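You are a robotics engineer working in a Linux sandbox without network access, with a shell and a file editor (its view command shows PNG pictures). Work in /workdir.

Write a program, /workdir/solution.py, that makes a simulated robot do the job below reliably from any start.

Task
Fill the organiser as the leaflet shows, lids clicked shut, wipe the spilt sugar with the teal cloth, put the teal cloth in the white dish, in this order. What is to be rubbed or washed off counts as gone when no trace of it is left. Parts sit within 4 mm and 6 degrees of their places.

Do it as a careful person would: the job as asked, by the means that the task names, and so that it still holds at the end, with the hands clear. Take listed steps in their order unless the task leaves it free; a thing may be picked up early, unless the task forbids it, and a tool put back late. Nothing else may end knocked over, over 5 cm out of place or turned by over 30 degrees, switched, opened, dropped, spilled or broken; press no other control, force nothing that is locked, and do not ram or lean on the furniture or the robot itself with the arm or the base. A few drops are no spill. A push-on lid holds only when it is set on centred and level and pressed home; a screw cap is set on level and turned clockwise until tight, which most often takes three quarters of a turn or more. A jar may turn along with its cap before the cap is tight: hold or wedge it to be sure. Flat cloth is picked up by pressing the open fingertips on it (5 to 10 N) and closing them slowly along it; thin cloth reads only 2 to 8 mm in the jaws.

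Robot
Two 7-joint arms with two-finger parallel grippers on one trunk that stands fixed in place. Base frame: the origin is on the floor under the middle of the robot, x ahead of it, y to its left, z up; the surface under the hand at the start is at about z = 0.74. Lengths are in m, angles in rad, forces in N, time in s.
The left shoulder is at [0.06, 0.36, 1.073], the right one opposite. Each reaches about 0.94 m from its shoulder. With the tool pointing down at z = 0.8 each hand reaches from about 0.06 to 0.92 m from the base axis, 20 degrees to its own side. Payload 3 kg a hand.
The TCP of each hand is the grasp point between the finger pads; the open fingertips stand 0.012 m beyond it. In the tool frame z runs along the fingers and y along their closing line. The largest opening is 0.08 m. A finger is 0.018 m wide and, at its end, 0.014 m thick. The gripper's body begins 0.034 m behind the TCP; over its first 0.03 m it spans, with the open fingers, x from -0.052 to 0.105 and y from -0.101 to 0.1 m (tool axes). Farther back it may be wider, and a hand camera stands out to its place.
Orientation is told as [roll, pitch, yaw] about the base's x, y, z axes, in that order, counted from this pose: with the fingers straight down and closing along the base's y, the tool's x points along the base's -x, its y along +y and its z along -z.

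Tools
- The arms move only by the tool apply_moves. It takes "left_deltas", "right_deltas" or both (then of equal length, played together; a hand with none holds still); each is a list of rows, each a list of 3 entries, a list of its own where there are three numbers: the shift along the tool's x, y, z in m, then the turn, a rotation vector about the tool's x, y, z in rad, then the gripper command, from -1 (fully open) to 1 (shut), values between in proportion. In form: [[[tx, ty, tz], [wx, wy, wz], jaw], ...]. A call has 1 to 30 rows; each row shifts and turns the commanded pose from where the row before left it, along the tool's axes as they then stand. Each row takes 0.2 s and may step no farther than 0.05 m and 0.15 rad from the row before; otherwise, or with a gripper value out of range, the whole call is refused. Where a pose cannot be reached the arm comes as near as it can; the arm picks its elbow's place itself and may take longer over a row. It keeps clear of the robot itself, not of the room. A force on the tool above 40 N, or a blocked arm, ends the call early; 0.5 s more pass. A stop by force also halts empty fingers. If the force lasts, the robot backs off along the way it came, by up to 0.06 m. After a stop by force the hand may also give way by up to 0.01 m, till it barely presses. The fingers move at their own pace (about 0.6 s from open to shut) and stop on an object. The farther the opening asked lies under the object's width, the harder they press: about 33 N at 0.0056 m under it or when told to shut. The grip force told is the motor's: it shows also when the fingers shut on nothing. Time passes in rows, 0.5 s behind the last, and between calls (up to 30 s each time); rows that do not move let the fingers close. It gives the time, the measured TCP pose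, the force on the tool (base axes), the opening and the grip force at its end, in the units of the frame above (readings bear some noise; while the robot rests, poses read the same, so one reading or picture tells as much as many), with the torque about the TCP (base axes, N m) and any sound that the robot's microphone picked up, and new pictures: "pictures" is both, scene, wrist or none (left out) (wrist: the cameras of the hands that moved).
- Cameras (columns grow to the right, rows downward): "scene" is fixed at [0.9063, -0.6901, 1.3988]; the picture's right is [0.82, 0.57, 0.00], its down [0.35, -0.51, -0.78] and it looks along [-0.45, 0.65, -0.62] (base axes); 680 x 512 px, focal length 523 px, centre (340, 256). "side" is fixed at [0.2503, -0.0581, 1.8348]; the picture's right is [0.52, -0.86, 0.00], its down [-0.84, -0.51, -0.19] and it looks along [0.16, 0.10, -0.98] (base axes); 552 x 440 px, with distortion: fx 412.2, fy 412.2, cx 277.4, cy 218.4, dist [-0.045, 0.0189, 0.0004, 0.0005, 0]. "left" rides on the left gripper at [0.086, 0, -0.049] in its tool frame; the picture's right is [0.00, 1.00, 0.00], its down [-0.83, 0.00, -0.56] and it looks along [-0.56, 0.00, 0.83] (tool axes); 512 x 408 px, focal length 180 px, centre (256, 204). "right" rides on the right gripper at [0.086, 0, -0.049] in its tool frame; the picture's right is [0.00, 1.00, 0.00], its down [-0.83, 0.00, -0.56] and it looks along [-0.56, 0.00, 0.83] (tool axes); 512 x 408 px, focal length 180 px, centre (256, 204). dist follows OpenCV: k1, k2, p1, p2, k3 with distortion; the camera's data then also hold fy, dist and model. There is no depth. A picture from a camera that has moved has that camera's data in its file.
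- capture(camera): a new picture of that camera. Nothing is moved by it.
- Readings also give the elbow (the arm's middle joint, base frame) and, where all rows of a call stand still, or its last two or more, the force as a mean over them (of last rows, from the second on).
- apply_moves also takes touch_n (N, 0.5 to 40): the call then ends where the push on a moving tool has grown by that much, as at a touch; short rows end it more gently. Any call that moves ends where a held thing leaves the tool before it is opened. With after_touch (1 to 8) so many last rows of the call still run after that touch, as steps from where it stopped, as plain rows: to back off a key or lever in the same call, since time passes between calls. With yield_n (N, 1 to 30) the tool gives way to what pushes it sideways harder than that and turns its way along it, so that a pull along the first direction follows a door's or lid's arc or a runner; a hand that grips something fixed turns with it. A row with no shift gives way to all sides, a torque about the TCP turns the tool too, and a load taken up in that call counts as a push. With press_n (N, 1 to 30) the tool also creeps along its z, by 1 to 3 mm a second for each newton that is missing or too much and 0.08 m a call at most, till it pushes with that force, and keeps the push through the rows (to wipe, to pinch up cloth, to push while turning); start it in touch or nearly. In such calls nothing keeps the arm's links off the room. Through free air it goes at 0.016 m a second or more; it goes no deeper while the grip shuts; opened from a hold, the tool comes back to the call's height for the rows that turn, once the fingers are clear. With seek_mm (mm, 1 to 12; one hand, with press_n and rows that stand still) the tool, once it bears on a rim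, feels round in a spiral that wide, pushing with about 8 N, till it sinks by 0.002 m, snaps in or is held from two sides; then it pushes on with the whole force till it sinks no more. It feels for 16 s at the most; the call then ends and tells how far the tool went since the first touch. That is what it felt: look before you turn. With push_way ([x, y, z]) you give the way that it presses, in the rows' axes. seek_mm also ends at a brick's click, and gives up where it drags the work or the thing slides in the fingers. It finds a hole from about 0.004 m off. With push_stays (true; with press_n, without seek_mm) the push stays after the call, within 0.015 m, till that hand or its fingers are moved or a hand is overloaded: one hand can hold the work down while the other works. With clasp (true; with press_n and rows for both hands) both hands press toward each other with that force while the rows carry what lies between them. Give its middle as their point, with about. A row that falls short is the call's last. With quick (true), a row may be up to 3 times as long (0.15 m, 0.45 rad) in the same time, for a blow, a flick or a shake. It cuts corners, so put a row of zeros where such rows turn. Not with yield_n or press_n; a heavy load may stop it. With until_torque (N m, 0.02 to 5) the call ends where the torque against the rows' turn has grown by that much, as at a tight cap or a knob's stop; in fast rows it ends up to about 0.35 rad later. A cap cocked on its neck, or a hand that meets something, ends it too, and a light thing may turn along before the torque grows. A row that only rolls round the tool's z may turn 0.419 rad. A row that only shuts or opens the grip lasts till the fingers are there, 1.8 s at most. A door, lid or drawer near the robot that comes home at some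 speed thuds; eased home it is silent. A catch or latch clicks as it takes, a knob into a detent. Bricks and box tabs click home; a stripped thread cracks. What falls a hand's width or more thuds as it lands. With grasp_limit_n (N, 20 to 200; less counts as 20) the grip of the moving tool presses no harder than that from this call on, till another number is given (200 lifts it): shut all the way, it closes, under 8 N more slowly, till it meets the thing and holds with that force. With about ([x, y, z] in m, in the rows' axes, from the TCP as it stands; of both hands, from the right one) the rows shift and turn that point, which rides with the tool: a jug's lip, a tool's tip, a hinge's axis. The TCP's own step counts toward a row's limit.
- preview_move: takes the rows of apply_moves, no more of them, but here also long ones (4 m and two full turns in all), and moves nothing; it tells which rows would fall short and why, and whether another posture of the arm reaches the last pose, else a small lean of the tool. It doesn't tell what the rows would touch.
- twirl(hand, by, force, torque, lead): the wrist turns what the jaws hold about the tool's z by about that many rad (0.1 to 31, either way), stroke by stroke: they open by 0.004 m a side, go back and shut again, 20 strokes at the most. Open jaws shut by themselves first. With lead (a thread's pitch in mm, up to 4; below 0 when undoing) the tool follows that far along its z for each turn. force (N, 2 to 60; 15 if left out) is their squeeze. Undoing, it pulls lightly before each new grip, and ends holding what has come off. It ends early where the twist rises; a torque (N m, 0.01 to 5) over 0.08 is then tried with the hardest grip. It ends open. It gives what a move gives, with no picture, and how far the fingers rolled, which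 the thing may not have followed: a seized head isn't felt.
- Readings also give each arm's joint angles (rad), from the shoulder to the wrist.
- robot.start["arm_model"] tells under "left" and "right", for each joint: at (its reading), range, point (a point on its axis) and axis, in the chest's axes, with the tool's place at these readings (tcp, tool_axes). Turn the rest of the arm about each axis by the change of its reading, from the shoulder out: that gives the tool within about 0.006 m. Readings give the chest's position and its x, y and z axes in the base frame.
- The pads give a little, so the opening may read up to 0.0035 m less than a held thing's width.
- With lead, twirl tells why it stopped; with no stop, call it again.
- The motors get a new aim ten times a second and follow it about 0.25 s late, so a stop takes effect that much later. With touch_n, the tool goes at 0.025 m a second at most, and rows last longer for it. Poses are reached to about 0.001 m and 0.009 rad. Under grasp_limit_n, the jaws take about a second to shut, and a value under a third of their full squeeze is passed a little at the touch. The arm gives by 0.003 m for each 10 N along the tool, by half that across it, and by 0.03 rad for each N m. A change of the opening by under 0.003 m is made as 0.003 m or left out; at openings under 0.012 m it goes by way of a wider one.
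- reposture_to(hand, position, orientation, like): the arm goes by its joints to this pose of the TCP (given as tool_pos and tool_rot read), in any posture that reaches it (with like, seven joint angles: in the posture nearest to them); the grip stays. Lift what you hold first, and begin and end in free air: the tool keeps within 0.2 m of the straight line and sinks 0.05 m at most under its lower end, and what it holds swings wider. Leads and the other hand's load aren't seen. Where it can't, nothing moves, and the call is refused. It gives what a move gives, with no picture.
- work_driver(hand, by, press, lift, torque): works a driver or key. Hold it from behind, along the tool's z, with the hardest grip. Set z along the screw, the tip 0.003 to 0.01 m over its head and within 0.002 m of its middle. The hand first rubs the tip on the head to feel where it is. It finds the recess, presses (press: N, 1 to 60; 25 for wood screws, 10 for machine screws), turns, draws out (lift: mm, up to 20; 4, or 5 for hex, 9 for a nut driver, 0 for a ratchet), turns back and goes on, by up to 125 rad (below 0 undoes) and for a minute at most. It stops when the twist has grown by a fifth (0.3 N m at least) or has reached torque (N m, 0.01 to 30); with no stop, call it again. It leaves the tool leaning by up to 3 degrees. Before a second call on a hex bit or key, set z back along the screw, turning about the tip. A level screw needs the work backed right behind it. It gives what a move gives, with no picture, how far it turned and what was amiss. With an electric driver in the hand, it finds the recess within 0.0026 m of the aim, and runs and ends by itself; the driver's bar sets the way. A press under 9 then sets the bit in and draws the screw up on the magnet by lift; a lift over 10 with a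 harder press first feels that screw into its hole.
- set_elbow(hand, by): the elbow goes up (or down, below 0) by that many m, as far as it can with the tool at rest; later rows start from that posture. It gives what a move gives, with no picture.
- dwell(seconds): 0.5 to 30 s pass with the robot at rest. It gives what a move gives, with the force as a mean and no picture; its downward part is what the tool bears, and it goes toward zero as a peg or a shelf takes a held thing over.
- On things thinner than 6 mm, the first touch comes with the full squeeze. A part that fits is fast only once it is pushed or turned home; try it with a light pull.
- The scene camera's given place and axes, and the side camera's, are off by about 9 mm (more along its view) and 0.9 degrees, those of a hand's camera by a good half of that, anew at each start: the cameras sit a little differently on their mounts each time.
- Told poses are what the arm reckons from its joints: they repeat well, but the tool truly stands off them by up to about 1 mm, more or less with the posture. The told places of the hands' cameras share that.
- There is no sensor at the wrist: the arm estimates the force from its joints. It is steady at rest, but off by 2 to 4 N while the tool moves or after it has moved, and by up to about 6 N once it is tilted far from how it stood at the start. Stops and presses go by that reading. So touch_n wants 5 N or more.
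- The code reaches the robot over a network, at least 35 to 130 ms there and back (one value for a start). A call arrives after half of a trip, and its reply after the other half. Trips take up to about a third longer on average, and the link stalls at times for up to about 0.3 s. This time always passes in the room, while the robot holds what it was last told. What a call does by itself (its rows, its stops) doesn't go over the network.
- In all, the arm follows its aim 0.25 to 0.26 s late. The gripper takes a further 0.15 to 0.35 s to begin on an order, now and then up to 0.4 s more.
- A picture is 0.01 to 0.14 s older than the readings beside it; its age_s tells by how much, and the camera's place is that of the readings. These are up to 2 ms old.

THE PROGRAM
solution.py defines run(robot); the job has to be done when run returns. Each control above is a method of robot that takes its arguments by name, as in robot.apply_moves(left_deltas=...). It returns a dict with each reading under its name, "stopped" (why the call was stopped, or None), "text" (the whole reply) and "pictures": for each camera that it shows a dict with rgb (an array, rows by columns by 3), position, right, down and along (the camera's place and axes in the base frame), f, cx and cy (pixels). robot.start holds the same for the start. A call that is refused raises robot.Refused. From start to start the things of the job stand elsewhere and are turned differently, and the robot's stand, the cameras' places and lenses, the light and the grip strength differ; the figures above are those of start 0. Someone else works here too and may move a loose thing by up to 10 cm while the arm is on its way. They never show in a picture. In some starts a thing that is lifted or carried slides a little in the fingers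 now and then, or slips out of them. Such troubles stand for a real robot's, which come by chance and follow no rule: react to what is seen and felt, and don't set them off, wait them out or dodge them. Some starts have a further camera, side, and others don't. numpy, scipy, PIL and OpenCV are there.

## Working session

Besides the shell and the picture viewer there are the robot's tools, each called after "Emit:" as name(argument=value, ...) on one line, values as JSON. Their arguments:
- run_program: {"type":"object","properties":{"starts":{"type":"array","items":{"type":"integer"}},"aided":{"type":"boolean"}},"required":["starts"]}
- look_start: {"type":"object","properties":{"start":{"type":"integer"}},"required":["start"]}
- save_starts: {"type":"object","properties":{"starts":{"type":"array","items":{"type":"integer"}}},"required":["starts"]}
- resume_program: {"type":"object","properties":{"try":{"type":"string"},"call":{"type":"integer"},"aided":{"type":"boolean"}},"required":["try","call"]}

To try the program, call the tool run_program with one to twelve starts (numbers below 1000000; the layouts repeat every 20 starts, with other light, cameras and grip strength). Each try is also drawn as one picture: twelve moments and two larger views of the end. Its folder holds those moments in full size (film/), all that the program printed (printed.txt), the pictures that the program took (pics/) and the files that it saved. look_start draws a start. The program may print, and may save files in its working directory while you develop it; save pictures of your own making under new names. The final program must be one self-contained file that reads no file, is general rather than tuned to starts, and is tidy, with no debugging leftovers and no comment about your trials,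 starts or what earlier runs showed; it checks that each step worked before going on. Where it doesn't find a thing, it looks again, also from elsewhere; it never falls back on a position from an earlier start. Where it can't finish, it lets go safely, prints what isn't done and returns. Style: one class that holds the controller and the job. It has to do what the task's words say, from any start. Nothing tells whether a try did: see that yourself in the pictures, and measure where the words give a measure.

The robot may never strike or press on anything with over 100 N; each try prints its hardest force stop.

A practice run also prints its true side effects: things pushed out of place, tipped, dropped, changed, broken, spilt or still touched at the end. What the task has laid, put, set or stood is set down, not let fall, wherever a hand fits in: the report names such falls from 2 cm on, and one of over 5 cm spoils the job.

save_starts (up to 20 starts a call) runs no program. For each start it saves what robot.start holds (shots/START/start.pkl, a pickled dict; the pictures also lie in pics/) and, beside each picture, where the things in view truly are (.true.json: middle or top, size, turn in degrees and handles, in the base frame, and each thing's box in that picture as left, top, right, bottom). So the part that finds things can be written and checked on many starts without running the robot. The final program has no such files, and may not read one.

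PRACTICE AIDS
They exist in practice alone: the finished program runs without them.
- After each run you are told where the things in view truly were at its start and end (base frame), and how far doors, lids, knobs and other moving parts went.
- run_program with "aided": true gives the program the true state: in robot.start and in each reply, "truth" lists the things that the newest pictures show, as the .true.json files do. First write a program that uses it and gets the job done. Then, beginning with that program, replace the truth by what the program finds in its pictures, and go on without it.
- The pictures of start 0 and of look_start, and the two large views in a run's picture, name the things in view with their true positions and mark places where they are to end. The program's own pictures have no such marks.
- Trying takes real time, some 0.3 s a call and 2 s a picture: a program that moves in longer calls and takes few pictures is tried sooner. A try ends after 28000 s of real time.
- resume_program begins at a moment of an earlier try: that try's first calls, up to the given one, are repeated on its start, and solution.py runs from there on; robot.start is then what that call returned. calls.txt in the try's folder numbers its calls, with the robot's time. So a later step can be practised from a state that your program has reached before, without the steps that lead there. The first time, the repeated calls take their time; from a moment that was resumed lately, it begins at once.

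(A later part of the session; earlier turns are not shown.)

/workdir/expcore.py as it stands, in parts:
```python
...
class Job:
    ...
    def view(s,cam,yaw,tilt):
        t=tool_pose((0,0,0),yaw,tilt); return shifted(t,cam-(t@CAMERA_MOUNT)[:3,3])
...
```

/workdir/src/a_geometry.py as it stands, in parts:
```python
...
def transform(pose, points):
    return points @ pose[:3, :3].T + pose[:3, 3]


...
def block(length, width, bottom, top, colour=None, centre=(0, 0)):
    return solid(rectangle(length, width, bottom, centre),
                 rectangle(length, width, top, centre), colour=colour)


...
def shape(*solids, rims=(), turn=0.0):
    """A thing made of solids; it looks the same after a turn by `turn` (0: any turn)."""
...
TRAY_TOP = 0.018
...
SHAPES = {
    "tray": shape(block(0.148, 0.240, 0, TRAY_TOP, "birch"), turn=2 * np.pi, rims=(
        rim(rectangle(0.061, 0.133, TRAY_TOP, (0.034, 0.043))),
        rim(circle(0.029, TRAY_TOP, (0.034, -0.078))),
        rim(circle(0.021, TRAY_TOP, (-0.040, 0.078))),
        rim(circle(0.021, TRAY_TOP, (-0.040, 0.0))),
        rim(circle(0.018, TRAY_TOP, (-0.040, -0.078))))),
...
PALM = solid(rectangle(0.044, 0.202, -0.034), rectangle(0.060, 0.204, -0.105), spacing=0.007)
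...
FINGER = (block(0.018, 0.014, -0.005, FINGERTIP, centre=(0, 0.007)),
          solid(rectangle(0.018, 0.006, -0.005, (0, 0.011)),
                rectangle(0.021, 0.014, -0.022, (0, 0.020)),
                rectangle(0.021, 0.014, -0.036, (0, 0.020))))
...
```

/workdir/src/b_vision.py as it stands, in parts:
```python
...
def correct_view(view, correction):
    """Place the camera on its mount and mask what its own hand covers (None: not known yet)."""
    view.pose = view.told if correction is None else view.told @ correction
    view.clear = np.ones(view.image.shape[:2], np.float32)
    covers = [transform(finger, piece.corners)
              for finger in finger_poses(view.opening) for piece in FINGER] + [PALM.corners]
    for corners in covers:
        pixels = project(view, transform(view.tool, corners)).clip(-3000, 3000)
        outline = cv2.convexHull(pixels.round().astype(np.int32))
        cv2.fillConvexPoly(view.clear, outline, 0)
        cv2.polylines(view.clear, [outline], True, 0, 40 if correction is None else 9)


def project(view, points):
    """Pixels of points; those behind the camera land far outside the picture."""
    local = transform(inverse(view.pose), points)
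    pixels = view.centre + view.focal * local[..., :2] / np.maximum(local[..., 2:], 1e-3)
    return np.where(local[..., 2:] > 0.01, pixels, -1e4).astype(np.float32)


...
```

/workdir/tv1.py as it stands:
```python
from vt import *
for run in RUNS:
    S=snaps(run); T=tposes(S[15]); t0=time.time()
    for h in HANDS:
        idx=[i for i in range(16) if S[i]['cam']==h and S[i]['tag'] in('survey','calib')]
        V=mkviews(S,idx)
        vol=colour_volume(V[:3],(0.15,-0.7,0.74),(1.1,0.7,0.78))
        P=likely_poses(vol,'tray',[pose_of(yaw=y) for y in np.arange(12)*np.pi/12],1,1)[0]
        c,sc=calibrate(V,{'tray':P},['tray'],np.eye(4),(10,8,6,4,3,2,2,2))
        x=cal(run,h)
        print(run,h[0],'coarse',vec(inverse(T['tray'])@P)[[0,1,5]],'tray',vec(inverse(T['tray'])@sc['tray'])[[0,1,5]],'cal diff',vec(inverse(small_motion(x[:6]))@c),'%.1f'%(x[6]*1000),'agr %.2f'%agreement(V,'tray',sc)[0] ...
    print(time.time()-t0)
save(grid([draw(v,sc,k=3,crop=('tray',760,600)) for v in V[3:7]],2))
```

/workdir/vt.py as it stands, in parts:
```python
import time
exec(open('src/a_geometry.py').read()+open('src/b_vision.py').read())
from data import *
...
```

View /workdir/tmp/a.png

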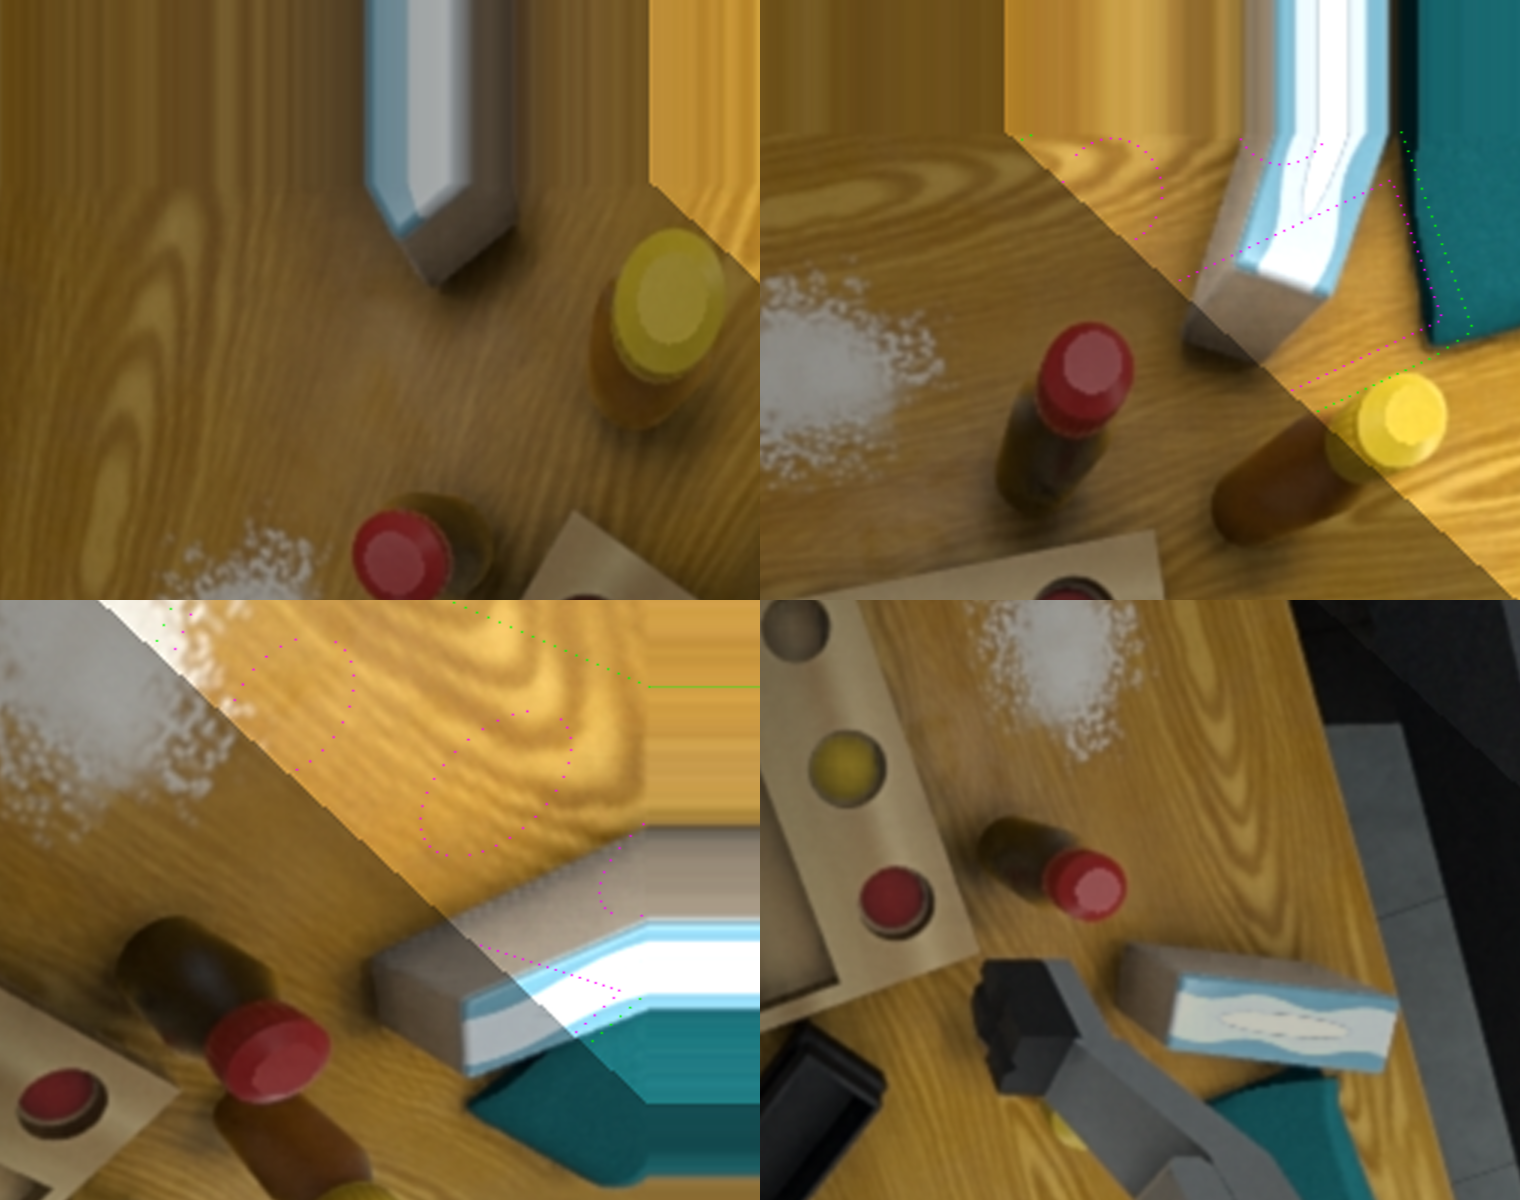

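```bash
cd /workdir && python - <<'EOF'
s=open('src/b_vision.py').read()
s=s.replace("""for piece in FINGER] + [PALM.corners]
    for corners in covers:
        pixels = project(view, transform(view.tool, corners)).clip(-3000, 3000)
        outline = cv2.convexHull(pixels.round().astype(np.int32))""","""for piece in FINGER] + [PALM.points]
    for points in covers:
        pixels = project(view, transform(view.tool, points))
        outline = cv2.convexHull(pixels[pixels[:, 1] > 0].round().astype(np.int32))""")
open('src/b_vision.py','w').write(s)
s=open('src/a_geometry.py').read()
s=s.replace("""    "tray": shape(block(0.148, 0.240, 0, TRAY_TOP, "birch"), turn=2 * np.pi, rims=(
""","""    "tray": shape(block(0.148, 0.240, 0, TRAY_TOP, "birch"),
                  block(0.022, 0.022, 0.005, 0.008, "red", (-0.040, 0.078)),
                  block(0.022, 0.022, 0.005, 0.008, "yellow", (-0.040, 0.0)),
                  turn=2 * np.pi, rims=(
""")
open('src/a_geometry.py','w').write(s)
EOF
sed -i 's/np.arange(12)\*np.pi\/12/np.arange(36)*np.pi\/18/' tv1.py; python tv1.py
```

```text
011_start1 l coarse [2. 5. 0.] tray [ 0.46  1.3  -0.  ] cal diff [ 0.24  0.29 -0.8   0.18 -0.06  0.23] 1.3 agr 0.59
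011_start1 r coarse [2. 5. 0.] tray [ 0.93 -0.25 -0.03] cal diff [ 1.    0.17  0.7   0.08 -0.19  0.43] 0.1 agr 0.70
1.7102949619293213
011_start10 l coarse [2. 7. 0.] tray [-0.42  0.01 -0.04] cal diff [-0.18  0.04 -2.5   0.03  0.07  0.06] 0.5 agr 0.73
011_start10 r coarse [-4. -5.  0.] tray [0.16 0.77 0.03] cal diff [ 0.84  0.34 -0.42  0.07 -0.18  0.19] 0.4 agr 0.66
1.546029806137085
011_start6 l coarse [ 0. -5.  0.] tray [-0.71  1.34 -0.01] cal diff [ 0.04 -0.65  0.45 -0.06 -0.01  0.01] 1.7 agr 0.64
011_start6 r coarse [0. 1. 0.] tray [-0.1   0.25 -0.01] cal diff [ 0.68 -0.09 -0.7  -0.02 -0.13  0.1 ] -0.3 agr 0.68
1.5307838916778564
012_start23 l coarse [ 8. -1.  0.] tray [1.13 0.02 0.  ] cal diff [ 0.25 -0.03 -0.84 -0.02 -0.03 -0.1 ] -0.1 agr 0.67
012_start23 r coarse [  2. -13.   0.] tray [0.39 0.35 0.08] cal diff [-0.14 -0.26  2.32 -0.    0.01  0.22] 1.0 agr 0.67
1.4865925312042236
012_start24 l coarse [ 4. -7.  0.] tray [-0.38  0.35  0.03] cal diff [ 0.31  0.53  0.98  0.08 -0.05 -0.01] 0.1 agr 0.61
012_start24 r coarse [4. 5. 0.] tray [0.18 0.02 0.01] cal diff [ 0.52 -0.4   1.09 -0.05 -0.1   0.16] 0.7 agr 0.71
1.4931981563568115
012_start25 l coarse [ 0. -5.  0.] tray [-0.33 -0.71 -0.12] cal diff [ 0.15  0.28  0.22 -0.05 -0.05  0.31] -1.0 agr 0.63
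012_start25 r coarse [ 0. -5.  0.] tray [0.2  1.16 0.05] cal diff [ 0.54  1.41 -0.02  0.25 -0.1  -0.14] -0.8 agr 0.69
1.488966464996338
012_start27 l coarse [-4.  9.  0.] tray [-0.52  1.01 -0.1 ] cal diff [-0.   -0.2   0.01  0.01  0.01 -0.07] 0.9 agr 0.62
012_start27 r coarse [-4.  3.  0.] tray [ 0.37  0.77 -0.01] cal diff [ 0.24 -0.03  2.07 -0.01 -0.02 -0.22] 0.4 agr 0.67
1.491075038909912
012_start28 l coarse [6. 3. 0.] tray [-0.4   0.49  0.12] cal diff [ 0.16  0.33  1.97  0.08 -0.05  0.06] 0.3 agr 0.68
012_start28 r coarse [0. 3. 0.] tray [-0.15 -0.51 -0.14] cal diff [ 0.29 -0.25 -1.69  0.01 -0.03 -0.37] 0.8 agr 0.71
1.5239603519439697
012_start29 l coarse [2. 3. 0.] tray [-0.26  1.42 -0.02] cal diff [ 0.42  0.59  0.52  0.03 -0.08 -0.03] -0.4 agr 0.67
012_start29 r coarse [ 8. -3.  0.] tray [ 0.64  0.25 -0.05] cal diff [ 0.72 -0.21  2.75 -0.02 -0.12 -0.31] 0.5 agr 0.68
1.423518419265747
012_start31 l coarse [-4. -1.  0.] tray [0.99 0.22 0.04] cal diff [ 0.03  0.24 -0.04  0.02  0.02  0.08] -0.5 agr 0.67
012_start31 r coarse [ 8. -1.  0.] tray [-0.48 -0.3   0.09] cal diff [-0.18 -0.62 -0.57 -0.14  0.04  0.21] 0.5 agr 0.61
1.4358384609222412
012_start32 l coarse [4. 1. 0.] tray [ 0.44  1.1  -0.  ] cal diff [-0.41  0.   -2.04 -0.01  0.1  -0.39] 0.3 agr 0.69
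012_start32 r coarse [-2. -5.  0.] tray [ 1.16 -0.04 -0.03] cal diff [ 0.06 -0.02  2.57 -0.01  0.01  0.11] 0.3 agr 0.69
1.5057713985443115
010_start2 l coarse [ 0. -1.  0.] tray [-0.56 -0.23 -0.13] cal diff [ 1.75  0.16 -1.36 -0.03 -0.27 -0.16] -0.6 agr 0.68
010_start2 r coarse [ 0. -7.  0.] tray [-0.    0.16 -0.03] cal diff [ 0.54  0.51  3.87  0.02 -0.17  0.3 ] -0.5 agr 0.70
1.5719563961029053
```

View /workdir/tmp/a.png

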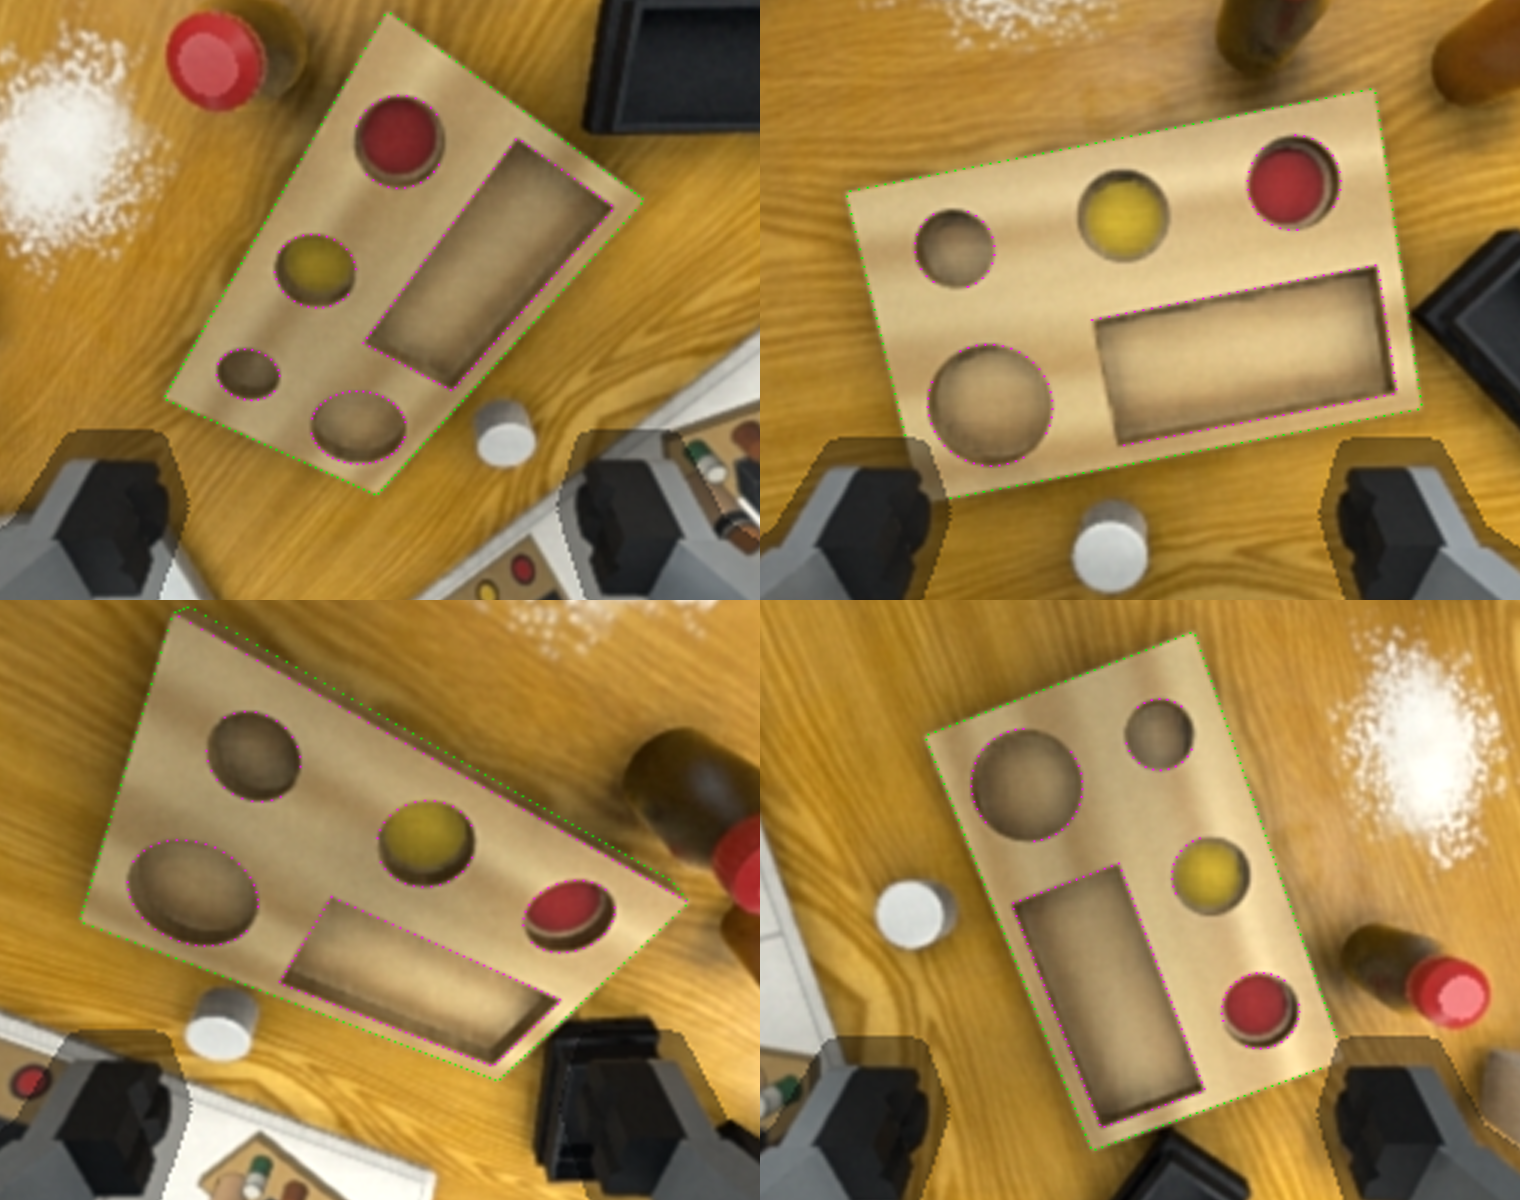

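```bash
cd /workdir && ls -la && cat src/a_geometry.py
```

```text
total 144
drwxr-xr-x  8 agent agent  4096 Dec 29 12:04 .
drwxr-xr-x 22 root  root   4096 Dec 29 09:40 ..
-rw-r--r--  1 agent agent  2555 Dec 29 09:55 base.py
-rw-r--r--  1 agent agent  3633 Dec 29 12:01 colstat.py
-rw-r--r--  1 agent agent   590 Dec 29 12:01 data.py
-rw-r--r--  1 agent agent  4820 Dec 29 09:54 dev.py
-rw-r--r--  1 agent agent 14092 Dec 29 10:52 exp.py
-rw-r--r--  1 agent agent 12975 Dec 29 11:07 expcore.py
-rw-r--r--  1 agent agent  1117 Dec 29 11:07 expmain.py
-rw-r--r--  1 agent agent   819 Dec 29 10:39 layouts.py
-rw-r--r--  1 agent agent   670 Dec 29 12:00 mkcal.py
drwxr-xr-x  2 agent agent  4096 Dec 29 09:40 pics
drwxr-xr-x 31 agent agent  4096 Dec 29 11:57 runs
drwxr-xr-x 22 agent agent  4096 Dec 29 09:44 shots
-rw-r--r--  1 agent agent 24128 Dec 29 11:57 solution.py
drwxr-xr-x  2 agent agent  4096 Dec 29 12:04 src
drwxr-xr-x  3 agent agent  4096 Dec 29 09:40 start0
-rw-r--r--  1 agent agent  1237 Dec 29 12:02 swatch.py
-rw-r--r--  1 agent agent   286 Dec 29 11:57 t1.py
drwxr-xr-x  2 agent agent  4096 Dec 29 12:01 tmp
-rw-r--r--  1 agent agent   788 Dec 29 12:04 tv1.py
-rw-r--r--  1 agent agent  1547 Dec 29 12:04 vt.py
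"""Fill the table organiser, wipe up the spilt sugar and put the cloth in the dish.

Everything is found with the two hand cameras, which are first calibrated on the
organiser's tray. Lengths are in metres and angles in radians. A pose is a 4 x 4
matrix; a thing's own frame has its origin in the middle of its underside.
"""

import itertools
from types import SimpleNamespace

import cv2
import numpy as np
from scipy.spatial import ConvexHull, cKDTree
from scipy.spatial.transform import Rotation

# ---------------------------------------------------------------------------- poses

FINGERS_DOWN = np.diag([-1.0, 1.0, -1.0, 1.0])


def pose_of(position=(0, 0, 0), roll=0.0, pitch=0.0, yaw=0.0):
    """Pose from a position and turns about the base's x, y and z axes."""
    pose = np.eye(4)
    pose[:3, :3] = Rotation.from_euler("xyz", [roll, pitch, yaw]).as_matrix()
    pose[:3, 3] = position
    return pose


def tool_pose(position, yaw=0.0, tilt=0.0, roll=0.0):
    """Pose of a hand that points down, leaning by tilt about its closing line."""
    return pose_of(position, roll, tilt, yaw) @ FINGERS_DOWN


def small_motion(step):
    """Pose from a shift and a rotation vector."""
    pose = np.eye(4)
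    pose[:3, :3] = Rotation.from_rotvec(step[3:]).as_matrix()
    pose[:3, 3] = step[:3]
    return pose


def shifted(pose, shift):
    moved = pose.copy()
    moved[:3, 3] += shift
    return moved


def raised(pose, height):
    return shifted(pose, (0, 0, height))


def inverse(pose):
    return np.linalg.inv(pose)


def transform(pose, points):
    return points @ pose[:3, :3].T + pose[:3, 3]


def heading(pose):
    return np.arctan2(pose[1, 0], pose[0, 0])


def wrapped(angle, period=2 * np.pi):
    return (angle + period / 2) % period - period / 2


def unit(vectors):
    return vectors / (np.linalg.norm(vectors, axis=-1, keepdims=True) + 1e-12)


# --------------------------------------------------------------------------- shapes

def circle(radius, z, centre=(0, 0), count=36):
    angles = np.arange(count) * 2 * np.pi / count
    return np.column_stack([centre[0] + radius * np.cos(angles),
                            centre[1] + radius * np.sin(angles), np.full(count, z)])


def rectangle(length, width, z, centre=(0, 0)):
    corners = np.array([(1, 1), (-1, 1), (-1, -1), (1, -1)]) * (length / 2, width / 2)
    return np.column_stack([corners + centre, np.full(4, z)])


def along_loop(corners, spacing):
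    """Evenly spaced points on a closed polygon, and the polygon's direction at each."""
    sides = np.roll(corners, -1, axis=0) - corners
    lengths = np.linalg.norm(sides, axis=1)
    ends = np.cumsum(lengths)
    count = max(4, round(ends[-1] / spacing))
    marks = (np.arange(count) + 0.5) * ends[-1] / count
    side = np.searchsorted(ends, marks)
    share = 1 - (ends[side] - marks) / lengths[side]
    return corners[side] + share[:, None] * sides[side], unit(sides[side])


def edge_samples(points, directions, face, other_face):
    """Rows of a point on an edge, the edge's direction and its two faces' normals."""
    return np.stack(np.broadcast_arrays(points, directions, face, other_face), axis=1)


def rim(corners, facing=1):
    """Edge samples round the mouth of a hollow that opens up (1) or down (-1)."""
    points, directions = along_loop(corners, 0.004)
    return edge_samples(points, directions, (0, 0, facing), np.cross((0, 0, 1), directions))


def solid(*loops, colour=None, spacing=0.004):
    """Convex solid round some corner loops, with samples of its surface and its edges."""
    corners = np.vstack(loops)
    hull = ConvexHull(corners)
    faces = hull.equations[:, :3]
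    points, normals, edges = [], [], []
    for index, (triangle, face) in enumerate(zip(corners[hull.simplices], faces)):
        a, b, c = triangle
        steps = int(np.ceil(max(np.linalg.norm([b - a, c - a, c - b], axis=1)) / spacing * 2))
        u, v = np.triu_indices(steps + 1)
        points.append(a + np.outer(u / steps, b - a) + np.outer(1 - v / steps, c - a))
        normals.append(np.tile(face, (len(u), 1)))
        for start, end, neighbour in zip((b, c, a), (c, a, b), hull.neighbors[index]):
            if neighbour > index and face @ faces[neighbour] < 0.9999:
                count = max(1, round(np.linalg.norm(end - start) / spacing))
                marks = start + np.outer((np.arange(count) + 0.5) / count, end - start)
                edges.append(edge_samples(marks, unit(end - start), face, faces[neighbour]))
    points, normals = np.vstack(points), np.vstack(normals)
    kept = np.unique(np.round(points / spacing).astype(int), axis=0, return_index=True)[1]
    return SimpleNamespace(corners=corners, planes=np.unique(hull.equations.round(7), axis=0),
                           points=points[kept], normals=normals[kept], edges=np.vstack(edges),
                           colour=colour)


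def block(length, width, bottom, top, colour=None, centre=(0, 0)):
    return solid(rectangle(length, width, bottom, centre),
                 rectangle(length, width, top, centre), colour=colour)


def lathed(*profile, colour=None):
    return solid(*(circle(radius, z) for radius, z in profile), colour=colour)


def shape(*solids, rims=(), turn=0.0):
    """A thing made of solids; it looks the same after a turn by `turn` (0: any turn)."""
    points = np.vstack([piece.points for piece in solids])
    centre = (points.min(axis=0) + points.max(axis=0)) / 2
    return SimpleNamespace(solids=solids, rims=rims, turn=turn, points=points, centre=centre,
                           radius=np.linalg.norm(points - centre, axis=1).max(),
                           height=points[:, 2].max())


def cruet(body, cap):
    return shape(lathed((0.020, 0), (0.020, 0.052), (0.012, 0.068), colour=body),
                 lathed((0.014, 0.070), (0.014, 0.083), (0.009, 0.086), colour=cap))


TRAY_TOP = 0.018
POCKET_FLOOR = 0.006
SHAPES = {
    "tray": shape(block(0.148, 0.240, 0, TRAY_TOP, "birch"),
                  block(0.022, 0.022, 0.005, 0.008, "red", (-0.040, 0.078)),
                  block(0.022, 0.022, 0.005, 0.008, "yellow", (-0.040, 0.0)),
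                  turn=2 * np.pi, rims=(
        rim(rectangle(0.061, 0.133, TRAY_TOP, (0.034, 0.043))),
        rim(circle(0.029, TRAY_TOP, (0.034, -0.078))),
        rim(circle(0.021, TRAY_TOP, (-0.040, 0.078))),
        rim(circle(0.021, TRAY_TOP, (-0.040, 0.0))),
        rim(circle(0.018, TRAY_TOP, (-0.040, -0.078))))),
    "leaflet": shape(solid(rectangle(0.193, 0.42, 0.004), rectangle(0.002, 0.42, 0.265, (0.055, 0)),
                           colour="white", spacing=0.006), turn=2 * np.pi),
    "dish": shape(solid(*(circle(0.016, z, corner[:2], 16) for z in (0, 0.016)
                          for corner in rectangle(0.138, 0.128, 0)), colour="white"), turn=np.pi),
    "cloth": shape(block(0.11, 0.11, 0, 0.012, "teal"), turn=np.pi / 2),
    "holder": shape(block(0.131, 0.059, 0, 0.016, "black"),
                    block(0.123, 0.051, 0.016, 0.030, "black"), turn=np.pi),
    "pack": shape(block(0.113, 0.041, 0, 0.046, "tissue"), turn=np.pi),
    "cover": shape(block(0.131, 0.059, 0, 0.044, "black"), turn=np.pi),
    "flask": shape(lathed((0.028, 0), (0.028, 0.095), colour="peach"),
                   lathed((0.028, 0.095), (0.028, 0.113), colour="black"),
                   lathed((0.028, 0.113), (0.028, 0.120), colour="peach")),
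    "soy": cruet("dark", "red"),
    "vinegar": cruet("amber", "yellow"),
    "pot": shape(lathed((0.017, 0), (0.017, 0.044), colour="green"),
                 lathed((0.014, 0.044), (0.014, 0.054), colour="green"),
                 lathed((0.011, 0.054), (0.011, 0.061))),
    "cap": shape(lathed((0.0173, 0), (0.0173, 0.022), (0.0153, 0.024), colour="white")),
}


def part(seat, width, tip, sink, squeeze=40, lid=False):
    """How a part is handled.

    seat: its place in the tray's frame; width: its width between the pads; tip: the
    fingertips' height over its underside; sink: how far it goes into or over its
    partner; squeeze: the grip force; lid: whether it has to click.
    """
    return SimpleNamespace(seat=pose_of(seat, yaw=np.pi / 2), width=width, tip=tip, sink=sink,
                           squeeze=squeeze, lid=lid)


PARTS = {  # in the leaflet's order
    "holder": part((0.034, 0.043, POCKET_FLOOR), 0.051, 0.0175, 0.012),
    "pack": part((0.034, 0.043, POCKET_FLOOR + 0.003), 0.041, 0.031, 0.027, squeeze=20),
    "cover": part((0.034, 0.043, POCKET_FLOOR + 0.016), 0.059, 0.023, 0.033, lid=True),
    "flask": part((0.034, -0.078, POCKET_FLOOR), 0.056, 0.093, 0.012),
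    "soy": part((-0.040, 0.078, POCKET_FLOOR), 0.028, 0.068, 0.012),
    "vinegar": part((-0.040, 0.0, POCKET_FLOOR), 0.028, 0.068, 0.012),
    "pot": part((-0.040, -0.078, POCKET_FLOOR), 0.034, 0.029, 0.012),
    "cap": part((-0.040, -0.078, POCKET_FLOOR + 0.044), 0.0346, 0.004, 0.017, lid=True),
}

# ------------------------------------------------------------------------ the robot

HANDS = {"left": 1, "right": -1}
SHOULDERS = {hand: np.array([0.06, 0.36 * side, 1.073]) for hand, side in HANDS.items()}
FULL_OPENING = 0.08
FINGERTIP = 0.012
CAMERA_TILT = 0.597
CAMERA_MOUNT = pose_of((0.086, 0, -0.0492), pitch=-CAMERA_TILT) @ pose_of(yaw=np.pi / 2)
PALM = solid(rectangle(0.044, 0.202, -0.034), rectangle(0.060, 0.204, -0.105), spacing=0.007)
HAND_POINTS = np.vstack([piece.points for piece in (
    PALM,
    block(0.024, 0.032, -0.080, -0.044, centre=(-0.040, 0)),
    solid(rectangle(0.002, 0.03, -0.046, (0.094, 0)), rectangle(0.036, 0.03, -0.063, (0.091, 0)),
          rectangle(0.07, 0.014, -0.085, (0.062, 0))),
    solid(rectangle(0.09, 0.18, -0.105), rectangle(0.09, 0.18, -0.150), spacing=0.015))])
FINGER = (block(0.018, 0.014, -0.005, FINGERTIP, centre=(0, 0.007)),
          solid(rectangle(0.018, 0.006, -0.005, (0, 0.011)),
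                rectangle(0.021, 0.014, -0.022, (0, 0.020)),
                rectangle(0.021, 0.014, -0.036, (0, 0.020))))
FINGER_POINTS = np.vstack([piece.points for piece in FINGER])


def finger_poses(opening):
    """The two fingers' poses in the tool's frame."""
    return pose_of((0, opening / 2, 0)), pose_of((0, -opening / 2, 0), yaw=np.pi)


def wrist_centre(hand, pose):
    """About where the arm's wrist is when its tool stands at the pose."""
    along = pose[:3, 2]
    top = pose[:3, 3] - 0.207 * along
    inward = SHOULDERS[hand] - top
    return top + 0.088 * unit(inward - (inward @ along) * along)


def wrist_turn(hand, pose):
    """The tool's yaw, and how far it lies from the middle of the last joint's range."""
    offset = pose[:3, 3] - SHOULDERS[hand]
    middle = np.arctan2(offset[1], offset[0]) - HANDS[hand] * np.pi / 4
    turn = wrapped(heading(pose @ FINGERS_DOWN) - middle)
    return middle + turn, turn


def strain(hand, pose):
    """Cost of the arm's posture at a pose: 0 when easy, infinite when out of reach."""
    reach = np.linalg.norm(wrist_centre(hand, pose) - SHOULDERS[hand])
    turn = abs(wrist_turn(hand, pose)[1])
    if reach > 0.712 or reach < 0.19 or turn > 2.75:
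        return np.inf
    return (max(0, reach - 0.67) * 30 + max(0, 0.28 - reach) * 20 + max(0, turn - 2.2) * 2
            + 0.05 * turn)


def waypoints(hand, start, end, pace, turn_pace=0.14):
    """Poses from start to end on a straight line, turning the way the wrist can."""
    def coordinates(pose):
        roll, tilt, _ = Rotation.from_matrix((pose @ FINGERS_DOWN)[:3, :3]).as_euler("xyz")
        return np.array([*pose[:3, 3], wrist_turn(hand, pose)[0], tilt, roll])

    first, change = coordinates(start), coordinates(end) - coordinates(start)
    if abs(wrapped(change[3])) < 0.3:
        change[3] = wrapped(change[3])
    count = int(np.ceil(max(np.linalg.norm(change[:3]) / pace,
                            np.linalg.norm(change[3:]) / turn_pace, 1e-6)))
    return [tool_pose(step[:3], *step[3:])
            for step in first + np.outer(np.arange(1, count + 1) / count, change)]


def deltas(poses, jaw):
    """The rows of a move that leads through the poses."""
    steps = [inverse(before) @ after for before, after in zip(poses, poses[1:])]
    return [[step[:3, 3].tolist(), Rotation.from_matrix(step[:3, :3]).as_rotvec().tolist(), jaw]
            for step in steps]
```

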